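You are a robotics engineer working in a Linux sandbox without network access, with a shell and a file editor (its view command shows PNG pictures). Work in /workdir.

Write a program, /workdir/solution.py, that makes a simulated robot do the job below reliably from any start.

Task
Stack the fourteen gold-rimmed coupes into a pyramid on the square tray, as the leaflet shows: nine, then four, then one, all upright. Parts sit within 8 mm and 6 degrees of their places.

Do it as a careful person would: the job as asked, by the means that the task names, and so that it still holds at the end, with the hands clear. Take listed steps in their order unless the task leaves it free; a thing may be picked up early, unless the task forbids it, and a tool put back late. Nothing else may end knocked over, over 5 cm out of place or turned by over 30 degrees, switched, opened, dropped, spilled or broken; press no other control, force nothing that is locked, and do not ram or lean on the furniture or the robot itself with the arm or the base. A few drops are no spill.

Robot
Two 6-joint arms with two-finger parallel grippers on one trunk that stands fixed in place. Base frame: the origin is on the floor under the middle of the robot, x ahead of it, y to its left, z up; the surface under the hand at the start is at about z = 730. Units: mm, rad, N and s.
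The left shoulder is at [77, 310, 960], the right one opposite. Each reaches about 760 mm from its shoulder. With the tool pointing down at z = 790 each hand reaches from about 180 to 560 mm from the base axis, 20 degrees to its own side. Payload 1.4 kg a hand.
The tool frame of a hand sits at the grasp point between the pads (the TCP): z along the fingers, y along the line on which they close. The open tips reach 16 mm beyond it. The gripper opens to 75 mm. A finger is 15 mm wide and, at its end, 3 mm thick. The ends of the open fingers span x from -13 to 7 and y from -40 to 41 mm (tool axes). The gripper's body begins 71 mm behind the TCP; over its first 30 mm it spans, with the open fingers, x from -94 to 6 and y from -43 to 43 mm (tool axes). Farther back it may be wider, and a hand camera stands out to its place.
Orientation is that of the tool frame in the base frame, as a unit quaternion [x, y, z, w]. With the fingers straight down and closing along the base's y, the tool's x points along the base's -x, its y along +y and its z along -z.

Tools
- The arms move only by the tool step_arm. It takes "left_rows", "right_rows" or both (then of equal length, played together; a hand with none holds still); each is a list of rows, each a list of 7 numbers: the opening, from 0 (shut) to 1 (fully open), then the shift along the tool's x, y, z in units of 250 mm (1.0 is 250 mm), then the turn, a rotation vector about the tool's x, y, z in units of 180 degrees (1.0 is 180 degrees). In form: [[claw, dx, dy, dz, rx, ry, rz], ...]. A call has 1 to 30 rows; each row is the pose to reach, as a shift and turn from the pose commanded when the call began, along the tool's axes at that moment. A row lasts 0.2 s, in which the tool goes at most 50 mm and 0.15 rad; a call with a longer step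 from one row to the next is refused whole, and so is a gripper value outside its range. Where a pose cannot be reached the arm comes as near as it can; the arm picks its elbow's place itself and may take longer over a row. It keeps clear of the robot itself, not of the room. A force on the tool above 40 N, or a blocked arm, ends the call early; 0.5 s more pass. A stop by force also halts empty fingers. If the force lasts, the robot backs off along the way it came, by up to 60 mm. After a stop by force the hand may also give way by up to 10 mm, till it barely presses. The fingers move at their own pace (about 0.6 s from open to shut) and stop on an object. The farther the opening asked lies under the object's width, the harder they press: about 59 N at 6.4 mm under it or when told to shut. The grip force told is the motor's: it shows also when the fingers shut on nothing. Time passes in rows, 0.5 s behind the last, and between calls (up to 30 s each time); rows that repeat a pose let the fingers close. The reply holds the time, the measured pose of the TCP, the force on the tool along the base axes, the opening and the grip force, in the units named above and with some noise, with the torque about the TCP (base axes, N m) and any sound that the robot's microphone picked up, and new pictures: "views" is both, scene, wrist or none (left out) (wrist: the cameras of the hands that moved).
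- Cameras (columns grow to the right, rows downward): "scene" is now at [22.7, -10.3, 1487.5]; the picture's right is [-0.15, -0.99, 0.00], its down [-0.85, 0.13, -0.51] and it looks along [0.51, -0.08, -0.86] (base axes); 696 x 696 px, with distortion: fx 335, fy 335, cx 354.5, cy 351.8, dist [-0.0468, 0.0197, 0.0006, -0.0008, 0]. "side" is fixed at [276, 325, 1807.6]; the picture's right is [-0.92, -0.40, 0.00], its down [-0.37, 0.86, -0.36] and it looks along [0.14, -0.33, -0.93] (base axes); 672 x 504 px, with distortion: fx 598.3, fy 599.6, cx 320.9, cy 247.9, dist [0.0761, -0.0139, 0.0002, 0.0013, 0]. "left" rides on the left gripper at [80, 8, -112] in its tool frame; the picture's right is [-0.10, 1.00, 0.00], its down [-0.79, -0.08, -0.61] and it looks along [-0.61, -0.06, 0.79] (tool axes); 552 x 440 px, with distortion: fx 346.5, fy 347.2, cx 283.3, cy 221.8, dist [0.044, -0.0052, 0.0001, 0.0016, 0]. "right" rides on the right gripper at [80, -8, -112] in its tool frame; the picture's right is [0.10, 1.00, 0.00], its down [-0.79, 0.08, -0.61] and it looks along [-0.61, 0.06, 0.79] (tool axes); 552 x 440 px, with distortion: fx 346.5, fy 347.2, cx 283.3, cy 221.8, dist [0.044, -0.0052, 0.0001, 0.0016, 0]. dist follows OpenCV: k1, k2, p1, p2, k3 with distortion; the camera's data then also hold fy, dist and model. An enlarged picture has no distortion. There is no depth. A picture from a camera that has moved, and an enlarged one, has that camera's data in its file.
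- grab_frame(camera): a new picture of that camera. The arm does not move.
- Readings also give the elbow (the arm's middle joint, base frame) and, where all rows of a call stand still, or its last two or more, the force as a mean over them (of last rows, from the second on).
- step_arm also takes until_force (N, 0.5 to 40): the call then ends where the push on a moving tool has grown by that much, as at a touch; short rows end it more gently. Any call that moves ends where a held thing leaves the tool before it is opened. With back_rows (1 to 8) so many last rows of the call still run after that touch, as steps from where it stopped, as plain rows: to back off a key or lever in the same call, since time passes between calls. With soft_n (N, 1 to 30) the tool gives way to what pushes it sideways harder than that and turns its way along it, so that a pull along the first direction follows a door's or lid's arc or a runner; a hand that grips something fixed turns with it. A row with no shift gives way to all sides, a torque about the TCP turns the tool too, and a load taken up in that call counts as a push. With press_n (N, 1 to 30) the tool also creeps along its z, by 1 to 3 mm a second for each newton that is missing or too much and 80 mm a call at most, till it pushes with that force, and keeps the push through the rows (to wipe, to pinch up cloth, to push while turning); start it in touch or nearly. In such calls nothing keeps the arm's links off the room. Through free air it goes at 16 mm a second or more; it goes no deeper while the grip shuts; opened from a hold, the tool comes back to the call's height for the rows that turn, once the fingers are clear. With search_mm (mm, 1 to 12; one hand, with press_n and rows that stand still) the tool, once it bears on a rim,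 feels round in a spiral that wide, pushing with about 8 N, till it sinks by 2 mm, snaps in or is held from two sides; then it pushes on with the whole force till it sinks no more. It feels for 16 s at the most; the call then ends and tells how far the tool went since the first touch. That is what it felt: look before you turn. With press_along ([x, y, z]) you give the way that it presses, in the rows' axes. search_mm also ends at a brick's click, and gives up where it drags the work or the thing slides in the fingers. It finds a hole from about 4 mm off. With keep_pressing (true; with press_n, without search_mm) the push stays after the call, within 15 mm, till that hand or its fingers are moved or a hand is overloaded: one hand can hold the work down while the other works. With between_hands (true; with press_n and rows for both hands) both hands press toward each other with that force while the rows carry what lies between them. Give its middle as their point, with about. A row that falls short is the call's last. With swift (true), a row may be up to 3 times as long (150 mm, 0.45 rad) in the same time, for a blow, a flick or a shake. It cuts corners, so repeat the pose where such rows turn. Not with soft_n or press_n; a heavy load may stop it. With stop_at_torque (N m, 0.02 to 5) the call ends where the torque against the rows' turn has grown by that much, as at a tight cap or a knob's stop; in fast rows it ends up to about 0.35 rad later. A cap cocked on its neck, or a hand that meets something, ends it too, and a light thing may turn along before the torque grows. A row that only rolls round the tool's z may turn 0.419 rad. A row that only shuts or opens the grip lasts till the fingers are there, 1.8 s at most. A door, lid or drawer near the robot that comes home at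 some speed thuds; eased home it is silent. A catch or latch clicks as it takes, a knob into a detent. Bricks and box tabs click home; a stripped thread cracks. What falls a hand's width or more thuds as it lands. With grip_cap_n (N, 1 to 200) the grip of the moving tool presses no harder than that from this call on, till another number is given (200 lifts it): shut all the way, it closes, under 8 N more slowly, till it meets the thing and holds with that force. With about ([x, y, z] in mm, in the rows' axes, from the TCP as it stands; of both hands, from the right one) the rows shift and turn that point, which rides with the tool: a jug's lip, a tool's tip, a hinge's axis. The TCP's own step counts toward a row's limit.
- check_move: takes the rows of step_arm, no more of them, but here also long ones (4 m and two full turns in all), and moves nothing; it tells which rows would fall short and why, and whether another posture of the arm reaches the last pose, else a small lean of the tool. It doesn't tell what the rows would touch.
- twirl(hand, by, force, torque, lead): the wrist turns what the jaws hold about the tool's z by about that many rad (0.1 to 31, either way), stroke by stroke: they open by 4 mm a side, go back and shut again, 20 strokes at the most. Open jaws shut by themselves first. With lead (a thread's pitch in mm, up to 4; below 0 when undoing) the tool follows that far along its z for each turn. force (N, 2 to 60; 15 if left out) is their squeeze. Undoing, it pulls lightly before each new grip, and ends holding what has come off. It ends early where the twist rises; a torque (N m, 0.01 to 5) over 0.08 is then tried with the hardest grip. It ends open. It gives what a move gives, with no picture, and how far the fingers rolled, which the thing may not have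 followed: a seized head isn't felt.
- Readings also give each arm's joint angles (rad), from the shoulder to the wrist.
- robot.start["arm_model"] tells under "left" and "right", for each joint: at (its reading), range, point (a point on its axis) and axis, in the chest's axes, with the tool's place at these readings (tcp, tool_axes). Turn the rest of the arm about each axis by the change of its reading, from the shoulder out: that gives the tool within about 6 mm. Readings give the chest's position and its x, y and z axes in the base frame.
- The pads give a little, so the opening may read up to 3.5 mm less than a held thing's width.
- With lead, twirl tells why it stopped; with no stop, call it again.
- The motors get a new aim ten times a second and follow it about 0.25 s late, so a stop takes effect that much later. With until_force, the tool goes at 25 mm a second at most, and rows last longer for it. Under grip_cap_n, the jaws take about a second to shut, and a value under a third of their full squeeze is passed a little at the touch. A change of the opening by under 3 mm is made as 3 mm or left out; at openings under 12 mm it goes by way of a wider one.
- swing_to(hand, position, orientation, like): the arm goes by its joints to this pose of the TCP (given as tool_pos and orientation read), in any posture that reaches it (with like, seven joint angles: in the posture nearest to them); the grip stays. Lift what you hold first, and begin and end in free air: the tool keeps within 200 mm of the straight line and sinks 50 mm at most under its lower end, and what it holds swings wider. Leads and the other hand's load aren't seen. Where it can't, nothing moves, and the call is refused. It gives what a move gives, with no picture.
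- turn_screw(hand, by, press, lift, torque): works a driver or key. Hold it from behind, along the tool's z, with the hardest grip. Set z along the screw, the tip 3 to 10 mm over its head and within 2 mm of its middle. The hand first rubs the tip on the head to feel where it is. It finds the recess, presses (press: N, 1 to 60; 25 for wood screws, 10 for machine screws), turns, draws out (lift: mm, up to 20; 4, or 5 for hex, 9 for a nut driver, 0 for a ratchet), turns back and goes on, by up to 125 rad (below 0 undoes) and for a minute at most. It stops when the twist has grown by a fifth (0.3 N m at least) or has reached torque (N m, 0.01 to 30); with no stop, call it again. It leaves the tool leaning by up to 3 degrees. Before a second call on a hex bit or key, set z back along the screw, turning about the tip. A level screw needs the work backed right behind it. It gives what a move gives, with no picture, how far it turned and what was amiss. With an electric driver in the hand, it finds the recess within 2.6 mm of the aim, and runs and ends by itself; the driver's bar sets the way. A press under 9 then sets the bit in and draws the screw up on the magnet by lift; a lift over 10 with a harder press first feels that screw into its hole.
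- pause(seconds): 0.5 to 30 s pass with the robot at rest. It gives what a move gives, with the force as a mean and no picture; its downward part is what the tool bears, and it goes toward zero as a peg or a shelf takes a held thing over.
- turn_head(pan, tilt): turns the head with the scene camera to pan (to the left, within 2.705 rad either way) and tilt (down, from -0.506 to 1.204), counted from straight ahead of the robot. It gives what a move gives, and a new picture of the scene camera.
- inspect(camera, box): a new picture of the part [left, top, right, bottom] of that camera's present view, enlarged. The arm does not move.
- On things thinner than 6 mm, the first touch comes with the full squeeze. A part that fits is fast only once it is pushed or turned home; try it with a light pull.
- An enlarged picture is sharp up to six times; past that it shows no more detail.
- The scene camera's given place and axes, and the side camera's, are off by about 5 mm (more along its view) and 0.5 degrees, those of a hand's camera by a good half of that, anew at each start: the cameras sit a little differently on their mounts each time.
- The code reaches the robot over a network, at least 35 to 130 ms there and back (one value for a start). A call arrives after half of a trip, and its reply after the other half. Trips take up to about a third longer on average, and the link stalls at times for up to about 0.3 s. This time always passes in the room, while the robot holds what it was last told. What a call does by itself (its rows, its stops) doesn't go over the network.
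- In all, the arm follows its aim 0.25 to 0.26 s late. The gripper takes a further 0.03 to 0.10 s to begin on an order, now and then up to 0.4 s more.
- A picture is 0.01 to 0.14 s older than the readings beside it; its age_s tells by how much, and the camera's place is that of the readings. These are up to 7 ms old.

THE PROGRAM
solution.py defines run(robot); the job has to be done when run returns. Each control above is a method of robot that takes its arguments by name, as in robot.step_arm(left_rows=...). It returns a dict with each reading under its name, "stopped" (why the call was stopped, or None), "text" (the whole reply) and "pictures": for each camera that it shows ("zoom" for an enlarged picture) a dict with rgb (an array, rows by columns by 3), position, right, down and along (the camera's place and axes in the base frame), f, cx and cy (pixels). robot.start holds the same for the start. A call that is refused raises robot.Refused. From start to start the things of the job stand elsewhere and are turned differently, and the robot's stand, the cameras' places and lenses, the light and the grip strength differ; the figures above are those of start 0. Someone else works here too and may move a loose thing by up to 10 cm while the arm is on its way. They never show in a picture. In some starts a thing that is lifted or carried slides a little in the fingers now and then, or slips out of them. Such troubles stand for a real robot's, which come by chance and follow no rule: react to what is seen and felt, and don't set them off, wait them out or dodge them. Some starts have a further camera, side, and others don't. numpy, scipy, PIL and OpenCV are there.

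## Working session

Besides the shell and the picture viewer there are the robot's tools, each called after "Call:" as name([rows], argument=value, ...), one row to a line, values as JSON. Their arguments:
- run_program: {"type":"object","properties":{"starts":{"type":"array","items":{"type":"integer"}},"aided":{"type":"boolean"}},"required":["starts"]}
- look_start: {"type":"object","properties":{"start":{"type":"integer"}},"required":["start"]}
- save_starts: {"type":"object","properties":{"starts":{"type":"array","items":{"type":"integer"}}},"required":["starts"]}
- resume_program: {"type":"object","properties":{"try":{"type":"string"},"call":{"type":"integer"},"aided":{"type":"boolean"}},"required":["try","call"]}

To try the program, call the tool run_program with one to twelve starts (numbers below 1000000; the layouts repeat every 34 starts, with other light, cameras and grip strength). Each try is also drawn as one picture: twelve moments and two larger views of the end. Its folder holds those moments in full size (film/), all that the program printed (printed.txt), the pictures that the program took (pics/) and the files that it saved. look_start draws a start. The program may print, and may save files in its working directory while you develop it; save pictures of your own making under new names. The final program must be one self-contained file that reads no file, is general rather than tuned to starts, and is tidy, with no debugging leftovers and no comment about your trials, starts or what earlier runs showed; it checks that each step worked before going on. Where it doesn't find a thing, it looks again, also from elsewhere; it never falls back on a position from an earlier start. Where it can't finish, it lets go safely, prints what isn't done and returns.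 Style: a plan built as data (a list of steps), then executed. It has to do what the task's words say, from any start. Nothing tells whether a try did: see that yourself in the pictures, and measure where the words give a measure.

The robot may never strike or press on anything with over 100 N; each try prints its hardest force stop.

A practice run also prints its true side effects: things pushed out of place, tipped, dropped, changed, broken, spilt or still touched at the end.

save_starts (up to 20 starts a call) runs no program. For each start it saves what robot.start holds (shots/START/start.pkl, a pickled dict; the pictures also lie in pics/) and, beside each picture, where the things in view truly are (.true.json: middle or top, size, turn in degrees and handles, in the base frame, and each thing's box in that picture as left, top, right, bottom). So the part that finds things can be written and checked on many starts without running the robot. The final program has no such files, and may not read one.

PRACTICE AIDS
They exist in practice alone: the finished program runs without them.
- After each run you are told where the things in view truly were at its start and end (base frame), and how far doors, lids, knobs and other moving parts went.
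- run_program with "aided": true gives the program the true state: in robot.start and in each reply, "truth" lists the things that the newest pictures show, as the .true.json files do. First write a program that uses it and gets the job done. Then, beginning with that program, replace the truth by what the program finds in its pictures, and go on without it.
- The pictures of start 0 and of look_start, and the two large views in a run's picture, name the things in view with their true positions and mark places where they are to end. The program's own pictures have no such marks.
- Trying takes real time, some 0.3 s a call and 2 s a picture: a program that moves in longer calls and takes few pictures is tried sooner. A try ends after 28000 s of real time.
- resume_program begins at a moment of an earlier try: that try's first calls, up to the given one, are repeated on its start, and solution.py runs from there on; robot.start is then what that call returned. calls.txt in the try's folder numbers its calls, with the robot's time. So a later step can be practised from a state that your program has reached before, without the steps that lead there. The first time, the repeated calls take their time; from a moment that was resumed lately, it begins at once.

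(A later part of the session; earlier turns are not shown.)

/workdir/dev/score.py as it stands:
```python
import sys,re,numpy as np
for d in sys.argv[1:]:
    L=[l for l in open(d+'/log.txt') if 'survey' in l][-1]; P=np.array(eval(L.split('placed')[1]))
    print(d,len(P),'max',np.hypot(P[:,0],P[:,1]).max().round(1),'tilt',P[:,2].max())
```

Call:
run_program(starts=[46,47,48,49,50,51,52,53,54,55,56,57])

```text
start 46: the program ran to its end; ended at 632 s after 345 calls; force stops 0; side effects: none; picture: runs/025_start46/film.png
truly, at the start (base frame, mm): square drip tray middle [428.0, -58.0, 737.0], turned -95.0 degrees; gold-rimmed coupe middle [346.0, 127.0, 774.0], turned -72.0 degrees; gold-rimmed coupe middle [447.0, 134.0, 774.0], turned -91.0 degrees; gold-rimmed coupe middle [536.0, 133.0, 774.0], turned -70.0 degrees; gold-rimmed coupe middle [325.0, 218.0, 774.0], turned -79.0 degrees; gold-rimmed coupe middle [447.0, 223.0, 774.0], turned -90.0 degrees; gold-rimmed coupe middle [598.0, 245.0, 774.0], turned -76.0 degrees; gold-rimmed coupe middle [405.0, 322.0, 774.0], turned -58.0 degrees; gold-rimmed coupe middle [322.0, -245.0, 774.0], turned -91.0 degrees; gold-rimmed coupe middle [421.0, -257.0, 774.0], turned -71.0 degrees; gold-rimmed coupe middle [552.0, -248.0, 774.0], turned -65.0 degrees; gold-rimmed coupe middle [297.0, -333.0, 774.0], turned -103.0 degrees; gold-rimmed coupe middle [394.0, -357.0, 774.0], turned -70.0 degrees; gold-rimmed coupe middle [585.0, -362.0, 774.0], turned -88.0 degrees; gold-rimmed coupe middle [391.0, -467.0, 774.0], turned -126.0 degrees; red seal middle [395.0, -730.0, 752.0], turned -90.0 degrees
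truly, at the end (base frame, mm): square drip tray middle [428.0, -58.0, 737.0], turned -95.0 degrees; gold-rimmed coupe middle [429.0, -59.0, 779.0], turned -73.0 degrees; gold-rimmed coupe middle [500.0, 4.0, 779.0], turned -110.0 degrees; gold-rimmed coupe middle [366.0, 16.0, 779.0], turned -100.0 degrees; gold-rimmed coupe middle [435.0, 9.0, 779.0], turned -108.0 degrees; gold-rimmed coupe middle [361.0, -52.0, 779.0], turned -113.0 degrees; gold-rimmed coupe middle [397.0, -22.0, 867.0], turned -106.0 degrees; gold-rimmed coupe middle [465.0, -27.0, 867.0], turned -100.0 degrees; gold-rimmed coupe middle [495.0, -63.0, 779.0], turned -94.0 degrees; gold-rimmed coupe middle [422.0, -126.0, 779.0], turned -37.0 degrees; gold-rimmed coupe middle [459.0, -95.0, 867.0], turned -14.0 degrees; gold-rimmed coupe middle [491.0, -131.0, 779.0], turned -6.0 degrees; gold-rimmed coupe middle [355.0, -121.0, 779.0], turned -18.0 degrees; gold-rimmed coupe middle [428.0, -58.0, 955.0], turned -47.0 degrees; gold-rimmed coupe middle [390.0, -89.0, 867.0], turned -56.0 degrees; red seal middle [395.0, -730.0, 752.0], turned -90.0 degrees
The pyramid stands.
real 772 cpu 29

start 47: the program ran to its end; ended at 610 s after 337 calls; force stops 0; side effects: none; picture: runs/025_start47/film.png
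truly, at the start (base frame, mm): square drip tray middle [468.0, -32.0, 737.0], turned -90.0 degrees; gold-rimmed coupe middle [346.0, 145.0, 774.0], turned -98.0 degrees; gold-rimmed coupe middle [453.0, 181.0, 774.0], turned -80.0 degrees; gold-rimmed coupe middle [566.0, 149.0, 774.0], turned -84.0 degrees; gold-rimmed coupe middle [301.0, 237.0, 774.0], turned -104.0 degrees; gold-rimmed coupe middle [437.0, 270.0, 774.0], turned -93.0 degrees; gold-rimmed coupe middle [556.0, 291.0, 774.0], turned -104.0 degrees; gold-rimmed coupe middle [402.0, 397.0, 774.0], turned -98.0 degrees; gold-rimmed coupe middle [308.0, -209.0, 774.0], turned -106.0 degrees; gold-rimmed coupe middle [433.0, -210.0, 774.0], turned -100.0 degrees; gold-rimmed coupe middle [604.0, -207.0, 774.0], turned -93.0 degrees; gold-rimmed coupe middle [331.0, -319.0, 774.0], turned -99.0 degrees; gold-rimmed coupe middle [435.0, -316.0, 774.0], turned -86.0 degrees; gold-rimmed coupe middle [548.0, -335.0, 774.0], turned -80.0 degrees; gold-rimmed coupe middle [434.0, -410.0, 774.0], turned -103.0 degrees
truly, at the end (base frame, mm): square drip tray middle [468.0, -32.0, 737.0], turned -90.0 degrees; gold-rimmed coupe middle [466.0, -30.0, 779.0], turned -97.0 degrees; gold-rimmed coupe middle [402.0, -32.0, 779.0], turned -66.0 degrees; gold-rimmed coupe middle [535.0, 36.0, 779.0], turned -130.0 degrees; gold-rimmed coupe middle [467.0, 36.0, 779.0], turned -104.0 degrees; gold-rimmed coupe middle [400.0, 36.0, 779.0], turned -132.0 degrees; gold-rimmed coupe middle [502.0, 1.0, 867.0], turned -138.0 degrees; gold-rimmed coupe middle [434.0, 1.0, 867.0], turned -140.0 degrees; gold-rimmed coupe middle [536.0, -31.0, 779.0], turned -112.0 degrees; gold-rimmed coupe middle [537.0, -98.0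, 779.0], turned -51.0 degrees; gold-rimmed coupe middle [502.0, -66.0, 867.0], turned -38.0 degrees; gold-rimmed coupe middle [467.0, -100.0, 779.0], turned -48.0 degrees; gold-rimmed coupe middle [402.0, -101.0, 779.0], turned -41.0 degrees; gold-rimmed coupe middle [434.0, -68.0, 867.0], turned -33.0 degrees; gold-rimmed coupe middle [469.0, -32.0, 955.0], turned -54.0 degrees; red seal middle [395.0, -680.0, 752.0], turned -90.0 degrees
The pyramid stands.
real 767 cpu 28

start 48: the program ran to its end; ended at 650 s after 347 calls; force stops 0; side effects: none; picture: runs/025_start48/film.png
truly, at the start (base frame, mm): square drip tray middle [443.0, -19.0, 737.0], turned -84.0 degrees; gold-rimmed coupe middle [348.0, 160.0, 774.0], turned -84.0 degrees; gold-rimmed coupe middle [437.0, 191.0, 774.0], turned -88.0 degrees; gold-rimmed coupe middle [574.0, 171.0, 774.0], turned -91.0 degrees; gold-rimmed coupe middle [350.0, 244.0, 774.0], turned -87.0 degrees; gold-rimmed coupe middle [440.0, 278.0, 774.0], turned -97.0 degrees; gold-rimmed coupe middle [541.0, 285.0, 774.0], turned -103.0 degrees; gold-rimmed coupe middle [542.0, 388.0, 774.0], turned -74.0 degrees; gold-rimmed coupe middle [320.0, -209.0, 774.0], turned -96.0 degrees; gold-rimmed coupe middle [454.0, -200.0, 774.0], turned -90.0 degrees; gold-rimmed coupe middle [542.0, -206.0, 774.0], turned -84.0 degrees; gold-rimmed coupe middle [320.0, -320.0, 774.0], turned -106.0 degrees; gold-rimmed coupe middle [443.0, -289.0, 774.0], turned -87.0 degrees; gold-rimmed coupe middle [572.0, -310.0, 774.0], turned -86.0 degrees; gold-rimmed coupe middle [442.0, -406.0, 774.0], turned -66.0 degrees; leaflet middle [718.0, -58.0, 863.0], turned -90.0 degrees
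truly, at the end (base frame, mm): square drip tray middle [443.0, -19.0, 737.0], turned -84.0 degrees; gold-rimmed coupe middle [443.0, -20.0, 779.0], turned -46.0 degrees; gold-rimmed coupe middle [504.0, 56.0, 779.0], turned -149.0 degrees; gold-rimmed coupe middle [368.0, 41.0, 779.0], turned -117.0 degrees; gold-rimmed coupe middle [437.0, 47.0, 779.0], turned -113.0 degrees; gold-rimmed coupe middle [375.0, -25.0, 779.0], turned -116.0 degrees; gold-rimmed coupe middle [473.0, 19.0, 867.0], turned -136.0 degrees; gold-rimmed coupe middle [404.0, 11.0, 867.0], turned -105.0 degrees; gold-rimmed coupe middle [508.0, -13.0, 779.0], turned -97.0 degrees; gold-rimmed coupe middle [449.0, -85.0, 779.0], turned -29.0 degrees; gold-rimmed coupe middle [480.0, -49.0, 867.0], turned -28.0 degrees; gold-rimmed coupe middle [518.0, -81.0, 779.0], turned -6.0 degrees; gold-rimmed coupe middle [385.0, -93.0, 779.0], turned -37.0 degrees; gold-rimmed coupe middle [444.0, -18.0, 955.0], turned -44.0 degrees; gold-rimmed coupe middle [412.0, -58.0, 867.0], turned -1.0 degrees; red seal middle [395.0, -680.0, 752.0], turned -90.0 degrees
The pyramid stands.
real 797 cpu 30

start 49: the program ran to its end; ended at 694 s after 381 calls; force stops 0; side effects: none; picture: runs/025_start49/film.png
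truly, at the start (base frame, mm): square drip tray middle [466.0, -66.0, 737.0], turned -87.0 degrees; gold-rimmed coupe middle [328.0, 126.0, 774.0], turned -80.0 degrees; gold-rimmed coupe middle [456.0, 131.0, 774.0], turned -93.0 degrees; gold-rimmed coupe middle [555.0, 127.0, 774.0], turned -94.0 degrees; gold-rimmed coupe middle [349.0, 254.0, 774.0], turned -81.0 degrees; gold-rimmed coupe middle [450.0, 214.0, 774.0], turned -87.0 degrees; gold-rimmed coupe middle [540.0, 242.0, 774.0], turned -97.0 degrees; gold-rimmed coupe middle [442.0, 347.0, 774.0], turned -90.0 degrees; gold-rimmed coupe middle [318.0, -265.0, 774.0], turned -82.0 degrees; gold-rimmed coupe middle [410.0, -267.0, 774.0], turned -85.0 degrees; gold-rimmed coupe middle [510.0, -246.0, 774.0], turned -99.0 degrees; gold-rimmed coupe middle [328.0, -362.0, 774.0], turned -69.0 degrees; gold-rimmed coupe middle [428.0, -355.0, 774.0], turned -93.0 degrees; gold-rimmed coupe middle [575.0, -383.0, 774.0], turned -60.0 degrees; gold-rimmed coupe middle [453.0, -446.0, 774.0], turned -68.0 degrees; riser tube middle [519.0, -690.0, 825.0], turned -90.0 degrees
truly, at the end (base frame, mm): square drip tray middle [466.0, -66.0, 737.0], turned -87.0 degrees; gold-rimmed coupe middle [461.0, 2.0, 779.0], turned -89.0 degrees; gold-rimmed coupe middle [464.0, -67.0, 779.0], turned -95.0 degrees; gold-rimmed coupe middle [529.0, 3.0, 779.0], turned -134.0 degrees; gold-rimmed coupe middle [398.0, -69.0, 779.0], turned -95.0 degrees; gold-rimmed coupe middle [394.0, 0.0, 779.0], turned -117.0 degrees; gold-rimmed coupe middle [499.0, -31.0, 867.0], turned -127.0 degrees; gold-rimmed coupe middle [431.0, -36.0, 867.0], turned -122.0 degrees; gold-rimmed coupe middle [534.0, -63.0, 779.0], turned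 -30.0 degrees; gold-rimmed coupe middle [471.0, -132.0, 779.0], turned -45.0 degrees; gold-rimmed coupe middle [537.0, -131.0, 779.0], turned -38.0 degrees; gold-rimmed coupe middle [402.0, -137.0, 779.0], turned -6.0 degrees; gold-rimmed coupe middle [503.0, -98.0, 867.0], turned -19.0 degrees; gold-rimmed coupe middle [466.0, -66.0, 955.0], turned -21.0 degrees; gold-rimmed coupe middle [434.0, -101.0, 867.0], turned 1.0 degrees; red seal middle [395.0, -730.0, 752.0], turned -90.0 degrees
set a coupe: back row, right: the coupe slid in the fingers
set a coupe: middle row, middle: the coupe is not where it was
set a coupe: front row, right: the coupe slid in the fingers
The pyramid stands.
real 824 cpu 34

start 50: the program ran to its end; ended at 623 s after 329 calls; force stops 0; side effects: none; picture: runs/025_start50/film.png
truly, at the start (base frame, mm): square drip tray middle [457.0, -51.0, 737.0], turned -90.0 degrees; gold-rimmed coupe middle [326.0, 130.0, 774.0], turned -107.0 degrees; gold-rimmed coupe middle [427.0, 126.0, 774.0], turned -78.0 degrees; gold-rimmed coupe middle [558.0, 128.0, 774.0], turned -78.0 degrees; gold-rimmed coupe middle [348.0, 227.0, 774.0], turned -87.0 degrees; gold-rimmed coupe middle [453.0, 226.0, 774.0], turned -91.0 degrees; gold-rimmed coupe middle [620.0, 223.0, 774.0], turned -103.0 degrees; gold-rimmed coupe middle [509.0, 318.0, 774.0], turned -70.0 degrees; gold-rimmed coupe middle [308.0, -259.0, 774.0], turned -106.0 degrees; gold-rimmed coupe middle [403.0, -253.0, 774.0], turned -89.0 degrees; gold-rimmed coupe middle [537.0, -255.0, 774.0], turned -72.0 degrees; gold-rimmed coupe middle [307.0, -359.0, 774.0], turned -84.0 degrees; gold-rimmed coupe middle [400.0, -353.0, 774.0], turned -108.0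 degrees; gold-rimmed coupe middle [528.0, -380.0, 774.0], turned -66.0 degrees; gold-rimmed coupe middle [360.0, -469.0, 774.0], turned -98.0 degrees; leaflet middle [721.0, -65.0, 863.0], turned -88.0 degrees
truly, at the end (base frame, mm): square drip tray middle [457.0, -51.0, 737.0], turned -90.0 degrees; gold-rimmed coupe middle [459.0, -52.0, 779.0], turned -110.0 degrees; gold-rimmed coupe middle [524.0, 16.0, 779.0], turned -117.0 degrees; gold-rimmed coupe middle [457.0, 18.0, 779.0], turned -103.0 degrees; gold-rimmed coupe middle [389.0, -52.0, 779.0], turned -105.0 degrees; gold-rimmed coupe middle [387.0, 19.0, 779.0], turned -123.0 degrees; gold-rimmed coupe middle [421.0, -17.0, 867.0], turned -121.0 degrees; gold-rimmed coupe middle [491.0, -17.0, 867.0], turned -109.0 degrees; gold-rimmed coupe middle [525.0, -50.0, 779.0], turned -112.0 degrees; gold-rimmed coupe middle [459.0, -119.0, 779.0], turned -49.0 degrees; gold-rimmed coupe middle [390.0, -118.0, 779.0], turned -33.0 degrees; gold-rimmed coupe middle [525.0, -118.0, 779.0], turned 21.0 degrees; gold-rimmed coupe middle [421.0, -85.0, 867.0], turned -54.0 degrees; gold-rimmed coupe middle [491.0, -84.0, 867.0], turned 6.0 degrees; gold-rimmed coupe middle [458.0, -51.0, 955.0], turned -39.0 degrees; red seal middle [395.0, -730.0, 752.0], turned -90.0 degrees
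The pyramid stands.
real 744 cpu 29

start 51: the program ran to its end; ended at 660 s after 344 calls; force stops 0; side effects: none; picture: runs/025_start51/film.png
truly, at the start (base frame, mm): square drip tray middle [483.0, -48.0, 737.0], turned -91.0 degrees; gold-rimmed coupe middle [307.0, 127.0, 774.0], turned -85.0 degrees; gold-rimmed coupe middle [387.0, 122.0, 774.0], turned -88.0 degrees; gold-rimmed coupe middle [547.0, 130.0, 774.0], turned -87.0 degrees; gold-rimmed coupe middle [296.0, 238.0, 774.0], turned -68.0 degrees; gold-rimmed coupe middle [435.0, 205.0, 774.0], turned -84.0 degrees; gold-rimmed coupe middle [572.0, 248.0, 774.0], turned -74.0 degrees; gold-rimmed coupe middle [549.0, 336.0, 774.0], turned -89.0 degrees; gold-rimmed coupe middle [346.0, -230.0, 774.0], turned -84.0 degrees; gold-rimmed coupe middle [437.0, -240.0, 774.0], turned -106.0 degrees; gold-rimmed coupe middle [582.0, -243.0, 774.0], turned -90.0 degrees; gold-rimmed coupe middle [315.0, -326.0, 774.0], turned -80.0 degrees; gold-rimmed coupe middle [435.0, -330.0, 774.0], turned -91.0 degrees; gold-rimmed coupe middle [581.0, -375.0, 774.0], turned -78.0 degrees; gold-rimmed coupe middle [315.0, -422.0, 774.0], turned -100.0 degrees; riser tube middle [519.0, -690.0, 825.0], turned -90.0 degrees
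truly, at the end (base frame, mm): square drip tray middle [483.0, -48.0, 737.0], turned -91.0 degrees; gold-rimmed coupe middle [415.0, 23.0, 779.0], turned -89.0 degrees; gold-rimmed coupe middle [483.0, -48.0, 779.0], turned -87.0 degrees; gold-rimmed coupe middle [552.0, 18.0, 779.0], turned -128.0 degrees; gold-rimmed coupe middle [415.0, -45.0, 779.0], turned -47.0 degrees; gold-rimmed coupe middle [483.0, 20.0, 779.0], turned -116.0 degrees; gold-rimmed coupe middle [517.0, -16.0, 867.0], turned -123.0 degrees; gold-rimmed coupe middle [448.0, -14.0, 867.0], turned -122.0 degrees; gold-rimmed coupe middle [550.0, -50.0, 779.0], turned -101.0 degrees; gold-rimmed coupe middle [480.0, -116.0, 779.0], turned -59.0 degrees; gold-rimmed coupe middle [515.0, -83.0, 867.0], turned -35.0 degrees; gold-rimmed coupe middle [550.0, -117.0, 779.0], turned 13.0 degrees; gold-rimmed coupe middle [447.0, -82.0, 867.0], turned -42.0 degrees; gold-rimmed coupe middle [482.0, -48.0, 955.0], turned -40.0 degrees; gold-rimmed coupe middle [414.0, -115.0, 779.0], turned -24.0 degrees; red seal middle [395.0, -730.0, 752.0], turned -90.0 degrees
set a coupe: back row, right: the coupe slid in the fingers
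The pyramid stands.
real 779 cpu 32

start 52: the program ran to its end; ended at 696 s after 380 calls; force stops 0; side effects: none; picture: runs/025_start52/film.png
truly, at the start (base frame, mm): square drip tray middle [497.0, -70.0, 737.0], turned -88.0 degrees; gold-rimmed coupe middle [391.0, 135.0, 774.0], turned -90.0 degrees; gold-rimmed coupe middle [496.0, 116.0, 774.0], turned -101.0 degrees; gold-rimmed coupe middle [583.0, 137.0, 774.0], turned -86.0 degrees; gold-rimmed coupe middle [373.0, 236.0, 774.0], turned -83.0 degrees; gold-rimmed coupe middle [479.0, 222.0, 774.0], turned -62.0 degrees; gold-rimmed coupe middle [688.0, 205.0, 774.0], turned -58.0 degrees; gold-rimmed coupe middle [530.0, 342.0, 774.0], turned -101.0 degrees; gold-rimmed coupe middle [370.0, -257.0, 774.0], turned -106.0 degrees; gold-rimmed coupe middle [494.0, -268.0, 774.0], turned -101.0 degrees; gold-rimmed coupe middle [585.0, -269.0, 774.0], turned -91.0 degrees; gold-rimmed coupe middle [367.0, -361.0, 774.0], turned -71.0 degrees; gold-rimmed coupe middle [477.0, -362.0, 774.0], turned -84.0 degrees; gold-rimmed coupe middle [631.0, -377.0, 774.0], turned -99.0 degrees; gold-rimmed coupe middle [566.0, -467.0, 774.0], turned -78.0 degrees; red seal middle [445.0, -730.0, 752.0], turned -90.0 degrees
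truly, at the end (base frame, mm): square drip tray middle [497.0, -70.0, 737.0], turned -88.0 degrees; gold-rimmed coupe middle [497.0, -70.0, 779.0], turned -86.0 degrees; gold-rimmed coupe middle [561.0, 1.0, 779.0], turned -172.0 degrees; gold-rimmed coupe middle [495.0, -4.0, 779.0], turned -109.0 degrees; gold-rimmed coupe middle [425.0, -5.0, 779.0], turned -117.0 degrees; gold-rimmed coupe middle [428.0, -72.0, 779.0], turned -78.0 degrees; gold-rimmed coupe middle [463.0, -38.0, 867.0], turned -83.0 degrees; gold-rimmed coupe middle [533.0, -38.0, 867.0], turned -141.0 degrees; gold-rimmed coupe middle [498.0, -137.0, 779.0], turned -67.0 degrees; gold-rimmed coupe middle [564.0, -67.0, 779.0], turned -72.0 degrees; gold-rimmed coupe middle [567.0, -135.0, 779.0], turned -32.0 degrees; gold-rimmed coupe middle [530.0, -101.0, 867.0], turned -13.0 degrees; gold-rimmed coupe middle [432.0, -140.0, 779.0], turned -28.0 degrees; gold-rimmed coupe middle [463.0, -105.0, 867.0], turned -44.0 degrees; gold-rimmed coupe middle [497.0, -70.0, 955.0], turned -31.0 degrees; red seal middle [445.0, -730.0, 752.0], turned -90.0 degrees
The pyramid stands.
real 833 cpu 30

start 53: the program ran to its end; ended at 702 s after 373 calls; force stops 0; side effects: none; picture: runs/025_start53/film.png
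truly, at the start (base frame, mm): square drip tray middle [421.0, -24.0, 737.0], turned -81.0 degrees; gold-rimmed coupe middle [291.0, 166.0, 774.0], turned -75.0 degrees; gold-rimmed coupe middle [405.0, 185.0, 774.0], turned -93.0 degrees; gold-rimmed coupe middle [529.0, 168.0, 774.0], turned -79.0 degrees; gold-rimmed coupe middle [264.0, 256.0, 774.0], turned -82.0 degrees; gold-rimmed coupe middle [368.0, 275.0, 774.0], turned -99.0 degrees; gold-rimmed coupe middle [499.0, 302.0, 774.0], turned -85.0 degrees; gold-rimmed coupe middle [255.0, 361.0, 774.0], turned -109.0 degrees; gold-rimmed coupe middle [245.0, -215.0, 774.0], turned -106.0 degrees; gold-rimmed coupe middle [351.0, -217.0, 774.0], turned -91.0 degrees; gold-rimmed coupe middle [506.0, -213.0, 774.0], turned -96.0 degrees; gold-rimmed coupe middle [246.0, -329.0, 774.0], turned -95.0 degrees; gold-rimmed coupe middle [361.0, -296.0, 774.0], turned -91.0 degrees; gold-rimmed coupe middle [539.0, -314.0, 774.0], turned -71.0 degrees; gold-rimmed coupe middle [458.0, -430.0, 774.0], turned -123.0 degrees
truly, at the end (base frame, mm): square drip tray middle [421.0, -24.0, 737.0], turned -81.0 degrees; gold-rimmed coupe middle [476.0, 54.0, 779.0], turned -81.0 degrees; gold-rimmed coupe middle [354.0, -35.0, 779.0], turned -90.0 degrees; gold-rimmed coupe middle [449.0, 16.0, 867.0], turned -98.0 degrees; gold-rimmed coupe middle [419.0, -23.0, 779.0], turned -43.0 degrees; gold-rimmed coupe middle [344.0, 32.0, 779.0], turned -132.0 degrees; gold-rimmed coupe middle [381.0, 4.0, 867.0], turned -104.0 degrees; gold-rimmed coupe middle [412.0, 43.0, 779.0], turned 140.0 degrees; gold-rimmed coupe middle [488.0, -13.0, 779.0], turned -138.0 degrees; gold-rimmed coupe middle [433.0, -91.0, 779.0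], turned -111.0 degrees; gold-rimmed coupe middle [460.0, -52.0, 867.0], turned -37.0 degrees; gold-rimmed coupe middle [498.0, -79.0, 779.0], turned 56.0 degrees; gold-rimmed coupe middle [363.0, -103.0, 779.0], turned -38.0 degrees; gold-rimmed coupe middle [393.0, -63.0, 867.0], turned -16.0 degrees; gold-rimmed coupe middle [420.0, -24.0, 955.0], turned -68.0 degrees; riser tube middle [470.0, -640.0, 825.0], turned -90.0 degrees
set a coupe: second layer, back left: the coupe is not where it was
set a coupe: top: the coupe slid in the fingers
The pyramid stands.
real 832 cpu 37

start 54: the program ran to its end; ended at 652 s after 362 calls; force stops 0; side effects: none; picture: runs/025_start54/film.png
truly, at the start (base frame, mm): square drip tray middle [491.0, -69.0, 737.0], turned -95.0 degrees; gold-rimmed coupe middle [364.0, 131.0, 774.0], turned -88.0 degrees; gold-rimmed coupe middle [488.0, 114.0, 774.0], turned -92.0 degrees; gold-rimmed coupe middle [626.0, 129.0, 774.0], turned -75.0 degrees; gold-rimmed coupe middle [367.0, 228.0, 774.0], turned -75.0 degrees; gold-rimmed coupe middle [487.0, 207.0, 774.0], turned -71.0 degrees; gold-rimmed coupe middle [664.0, 234.0, 774.0], turned -105.0 degrees; gold-rimmed coupe middle [386.0, 340.0, 774.0], turned -89.0 degrees; gold-rimmed coupe middle [382.0, -265.0, 774.0], turned -89.0 degrees; gold-rimmed coupe middle [480.0, -261.0, 774.0], turned -84.0 degrees; gold-rimmed coupe middle [572.0, -270.0, 774.0], turned -92.0 degrees; gold-rimmed coupe middle [386.0, -388.0, 774.0], turned -111.0 degrees; gold-rimmed coupe middle [480.0, -349.0, 774.0], turned -87.0 degrees; gold-rimmed coupe middle [583.0, -357.0, 774.0], turned -81.0 degrees; gold-rimmed coupe middle [470.0, -486.0, 774.0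], turned -122.0 degrees; red seal middle [445.0, -730.0, 752.0], turned -90.0 degrees
truly, at the end (base frame, mm): square drip tray middle [491.0, -69.0, 737.0], turned -95.0 degrees; gold-rimmed coupe middle [491.0, -67.0, 779.0], turned -81.0 degrees; gold-rimmed coupe middle [563.0, -8.0, 779.0], turned -166.0 degrees; gold-rimmed coupe middle [430.0, 4.0, 779.0], turned -109.0 degrees; gold-rimmed coupe middle [423.0, -62.0, 779.0], turned -96.0 degrees; gold-rimmed coupe middle [496.0, -1.0, 779.0], turned -144.0 degrees; gold-rimmed coupe middle [530.0, -41.0, 867.0], turned -135.0 degrees; gold-rimmed coupe middle [459.0, -32.0, 867.0], turned -136.0 degrees; gold-rimmed coupe middle [485.0, -137.0, 779.0], turned -60.0 degrees; gold-rimmed coupe middle [550.0, -142.0, 779.0], turned -18.0 degrees; gold-rimmed coupe middle [558.0, -74.0, 779.0], turned -72.0 degrees; gold-rimmed coupe middle [454.0, -98.0, 867.0], turned -58.0 degrees; gold-rimmed coupe middle [418.0, -130.0, 779.0], turned -40.0 degrees; gold-rimmed coupe middle [522.0, -106.0, 867.0], turned -19.0 degrees; gold-rimmed coupe middle [490.0, -69.0, 955.0], turned -70.0 degrees; red seal middle [445.0, -730.0, 752.0], turned -90.0 degrees
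set a coupe: back row, right: the coupe slid in the fingers
The pyramid stands.
real 792 cpu 28

start 55: the program ran to its end; ended at 747 s after 408 calls; force stops 0; side effects: none; picture: runs/025_start55/film.png
truly, at the start (base frame, mm): square drip tray middle [426.0, -17.0, 737.0], turned -97.0 degrees; gold-rimmed coupe middle [286.0, 171.0, 774.0], turned -84.0 degrees; gold-rimmed coupe middle [409.0, 177.0, 774.0], turned -102.0 degrees; gold-rimmed coupe middle [533.0, 164.0, 774.0], turned -85.0 degrees; gold-rimmed coupe middle [297.0, 300.0, 774.0], turned -89.0 degrees; gold-rimmed coupe middle [408.0, 268.0, 774.0], turned -78.0 degrees; gold-rimmed coupe middle [570.0, 284.0, 774.0], turned -103.0 degrees; gold-rimmed coupe middle [534.0, 380.0, 774.0], turned -79.0 degrees; gold-rimmed coupe middle [348.0, -217.0, 774.0], turned -93.0 degrees; gold-rimmed coupe middle [454.0, -214.0, 774.0], turned -91.0 degrees; gold-rimmed coupe middle [536.0, -205.0, 774.0], turned -94.0 degrees; gold-rimmed coupe middle [323.0, -334.0, 774.0], turned -108.0 degrees; gold-rimmed coupe middle [453.0, -314.0, 774.0], turned -97.0 degrees; gold-rimmed coupe middle [540.0, -310.0, 774.0], turned -89.0 degrees; gold-rimmed coupe middle [533.0, -435.0, 774.0], turned -64.0 degrees; riser tube middle [520.0, -640.0, 825.0], turned -90.0 degrees
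truly, at the end (base frame, mm): square drip tray middle [426.0, -17.0, 737.0], turned -97.0 degrees; gold-rimmed coupe middle [501.0, 41.0, 779.0], turned -102.0 degrees; gold-rimmed coupe middle [434.0, 49.0, 779.0], turned -156.0 degrees; gold-rimmed coupe middle [366.0, 60.0, 779.0], turned -123.0 degrees; gold-rimmed coupe middle [426.0, -16.0, 779.0], turned -169.0 degrees; gold-rimmed coupe middle [359.0, -6.0, 779.0], turned -107.0 degrees; gold-rimmed coupe middle [463.0, 12.0, 867.0], turned -137.0 degrees; gold-rimmed coupe middle [396.0, 21.0, 867.0], turned -121.0 degrees; gold-rimmed coupe middle [494.0, -26.0, 779.0], turned -77.0 degrees; gold-rimmed coupe middle [416.0, -85.0, 779.0], turned -63.0 degrees; gold-rimmed coupe middle [351.0, -77.0, 779.0], turned -70.0 degrees; gold-rimmed coupe middle [483.0, -92.0, 779.0], turned -56.0 degrees; gold-rimmed coupe middle [454.0, -55.0, 867.0], turned -38.0 degrees; gold-rimmed coupe middle [388.0, -47.0, 867.0], turned -48.0 degrees; gold-rimmed coupe middle [426.0, -17.0, 955.0], turned -7.0 degrees; red seal middle [395.0, -680.0, 752.0], turned -90.0 degrees
set a coupe: second layer, front right: the coupe slid in the fingers
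set a coupe: top: the coupe slid in the fingers
The pyramid stands.
real 914 cpu 34

start 56: the program ran to its end; ended at 627 s after 342 calls; force stops 0; side effects: none; picture: runs/025_start56/film.png
truly, at the start (base frame, mm): square drip tray middle [440.0, -65.0, 737.0], turned -100.0 degrees; gold-rimmed coupe middle [323.0, 128.0, 774.0], turned -79.0 degrees; gold-rimmed coupe middle [425.0, 131.0, 774.0], turned -83.0 degrees; gold-rimmed coupe middle [510.0, 131.0, 774.0], turned -98.0 degrees; gold-rimmed coupe middle [347.0, 266.0, 774.0], turned -97.0 degrees; gold-rimmed coupe middle [444.0, 219.0, 774.0], turned -82.0 degrees; gold-rimmed coupe middle [555.0, 219.0, 774.0], turned -104.0 degrees; gold-rimmed coupe middle [476.0, 324.0, 774.0], turned -92.0 degrees; gold-rimmed coupe middle [328.0, -265.0, 774.0], turned -91.0 degrees; gold-rimmed coupe middle [410.0, -257.0, 774.0], turned -94.0 degrees; gold-rimmed coupe middle [514.0, -272.0, 774.0], turned -90.0 degrees; gold-rimmed coupe middle [336.0, -375.0, 774.0], turned -91.0 degrees; gold-rimmed coupe middle [439.0, -350.0, 774.0], turned -91.0 degrees; gold-rimmed coupe middle [545.0, -352.0, 774.0], turned -84.0 degrees; gold-rimmed coupe middle [521.0, -491.0, 774.0], turned -56.0 degrees; riser tube middle [520.0, -690.0, 825.0], turned -90.0 degrees
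truly, at the end (base frame, mm): square drip tray middle [440.0, -65.0, 737.0], turned -100.0 degrees; gold-rimmed coupe middle [453.0, 4.0, 779.0], turned -101.0 degrees; gold-rimmed coupe middle [439.0, -62.0, 779.0], turned -111.0 degrees; gold-rimmed coupe middle [517.0, -7.0, 779.0], turned -147.0 degrees; gold-rimmed coupe middle [372.0, -51.0, 779.0], turned -80.0 degrees; gold-rimmed coupe middle [385.0, 17.0, 779.0], turned -126.0 degrees; gold-rimmed coupe middle [480.0, -37.0, 867.0], turned -133.0 degrees; gold-rimmed coupe middle [413.0, -26.0, 867.0], turned -131.0 degrees; gold-rimmed coupe middle [507.0, -76.0, 779.0], turned -72.0 degrees; gold-rimmed coupe middle [427.0, -133.0, 779.0], turned -68.0 degrees; gold-rimmed coupe middle [493.0, -143.0, 779.0], turned -20.0 degrees; gold-rimmed coupe middle [360.0, -120.0, 779.0], turned -42.0 degrees; gold-rimmed coupe middle [466.0, -105.0, 867.0], turned -30.0 degrees; gold-rimmed coupe middle [400.0, -92.0, 867.0], turned -43.0 degrees; gold-rimmed coupe middle [440.0, -65.0, 955.0], turned -2.0 degrees; red seal middle [395.0, -730.0, 752.0], turned -90.0 degrees
set a coupe: front row, middle: the coupe is not where it was
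The pyramid stands.
real 763 cpu 29

start 57: the program ran to its end; ended at 646 s after 364 calls; force stops 0; side effects: none; picture: runs/025_start57/film.png
truly, at the start (base frame, mm): square drip tray middle [439.0, -57.0, 737.0], turned -82.0 degrees; gold-rimmed coupe middle [289.0, 136.0, 774.0], turned -81.0 degrees; gold-rimmed coupe middle [402.0, 133.0, 774.0], turned -83.0 degrees; gold-rimmed coupe middle [535.0, 125.0, 774.0], turned -90.0 degrees; gold-rimmed coupe middle [295.0, 230.0, 774.0], turned -83.0 degrees; gold-rimmed coupe middle [414.0, 221.0, 774.0], turned -76.0 degrees; gold-rimmed coupe middle [567.0, 217.0, 774.0], turned -121.0 degrees; gold-rimmed coupe middle [355.0, 339.0, 774.0], turned -101.0 degrees; gold-rimmed coupe middle [343.0, -256.0, 774.0], turned -106.0 degrees; gold-rimmed coupe middle [430.0, -261.0, 774.0], turned -91.0 degrees; gold-rimmed coupe middle [552.0, -250.0, 774.0], turned -100.0 degrees; gold-rimmed coupe middle [303.0, -366.0, 774.0], turned -108.0 degrees; gold-rimmed coupe middle [400.0, -353.0, 774.0], turned -91.0 degrees; gold-rimmed coupe middle [607.0, -377.0, 774.0], turned -114.0 degrees; gold-rimmed coupe middle [448.0, -454.0, 774.0], turned -68.0 degrees; leaflet middle [733.0, -79.0, 863.0], turned -96.0 degrees
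truly, at the end (base frame, mm): square drip tray middle [439.0, -57.0, 737.0], turned -82.0 degrees; gold-rimmed coupe middle [438.0, -55.0, 779.0], turned -73.0 degrees; gold-rimmed coupe middle [497.0, 20.0, 779.0], turned -131.0 degrees; gold-rimmed coupe middle [468.0, -18.0, 867.0], turned -108.0 degrees; gold-rimmed coupe middle [427.0, 12.0, 779.0], turned -77.0 degrees; gold-rimmed coupe middle [362.0, 1.0, 779.0], turned -100.0 degrees; gold-rimmed coupe middle [400.0, -29.0, 867.0], turned -129.0 degrees; gold-rimmed coupe middle [372.0, -66.0, 779.0], turned -126.0 degrees; gold-rimmed coupe middle [506.0, -48.0, 779.0], turned -85.0 degrees; gold-rimmed coupe middle [449.0, -124.0, 779.0], turned -29.0 degrees; gold-rimmed coupe middle [476.0, -88.0, 867.0], turned -36.0 degrees; gold-rimmed coupe middle [510.0, -113.0, 779.0], turned 7.0 degrees; gold-rimmed coupe middle [381.0, -133.0, 779.0], turned -29.0 degrees; gold-rimmed coupe middle [438.0, -57.0, 955.0], turned -72.0 degrees; gold-rimmed coupe middle [410.0, -96.0, 867.0], turned 6.0 degrees; red seal middle [395.0, -730.0, 752.0], turned -90.0 degrees
set a coupe: back row, left: the coupe is not where it was
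The pyramid stands.
real 797 cpu 31
```

```bash
cd /workdir && python3 dev/score.py runs/025* ; cat dev/final.py; wc -l dev/src.py; diff dev/src.py dev/src_v6.py && echo same
```

```text
runs/025_start46 14 max 3.5 tilt 0.9
runs/025_start47 14 max 3.0 tilt 0.7
runs/025_start48 14 max 3.3 tilt 1.1
runs/025_start49 14 max 4.5 tilt 0.7
runs/025_start50 14 max 5.1 tilt 0.8
runs/025_start51 14 max 5.4 tilt 0.7
runs/025_start52 14 max 4.9 tilt 0.9
runs/025_start53 14 max 4.5 tilt 0.7
runs/025_start54 14 max 4.4 tilt 0.8
runs/025_start55 14 max 3.7 tilt 0.9
runs/025_start56 14 max 5.0 tilt 0.9
runs/025_start57 14 max 3.7 tilt 1.3
import re,ast
s=open('/workdir/dev/src.py').read().replace('def note(*a, **k):\n    pass\n\n\n','')
s=''.join(l for l in s.splitlines(True) if not re.search(r'\bnote\(',l))
ast.parse(s); assert 'note' not in s; assert max(map(len,s.splitlines()))<=100
open('/workdir/solution.py','w').write(s); print(len(s.splitlines()),'lines')
1486 dev/src.py
same
```

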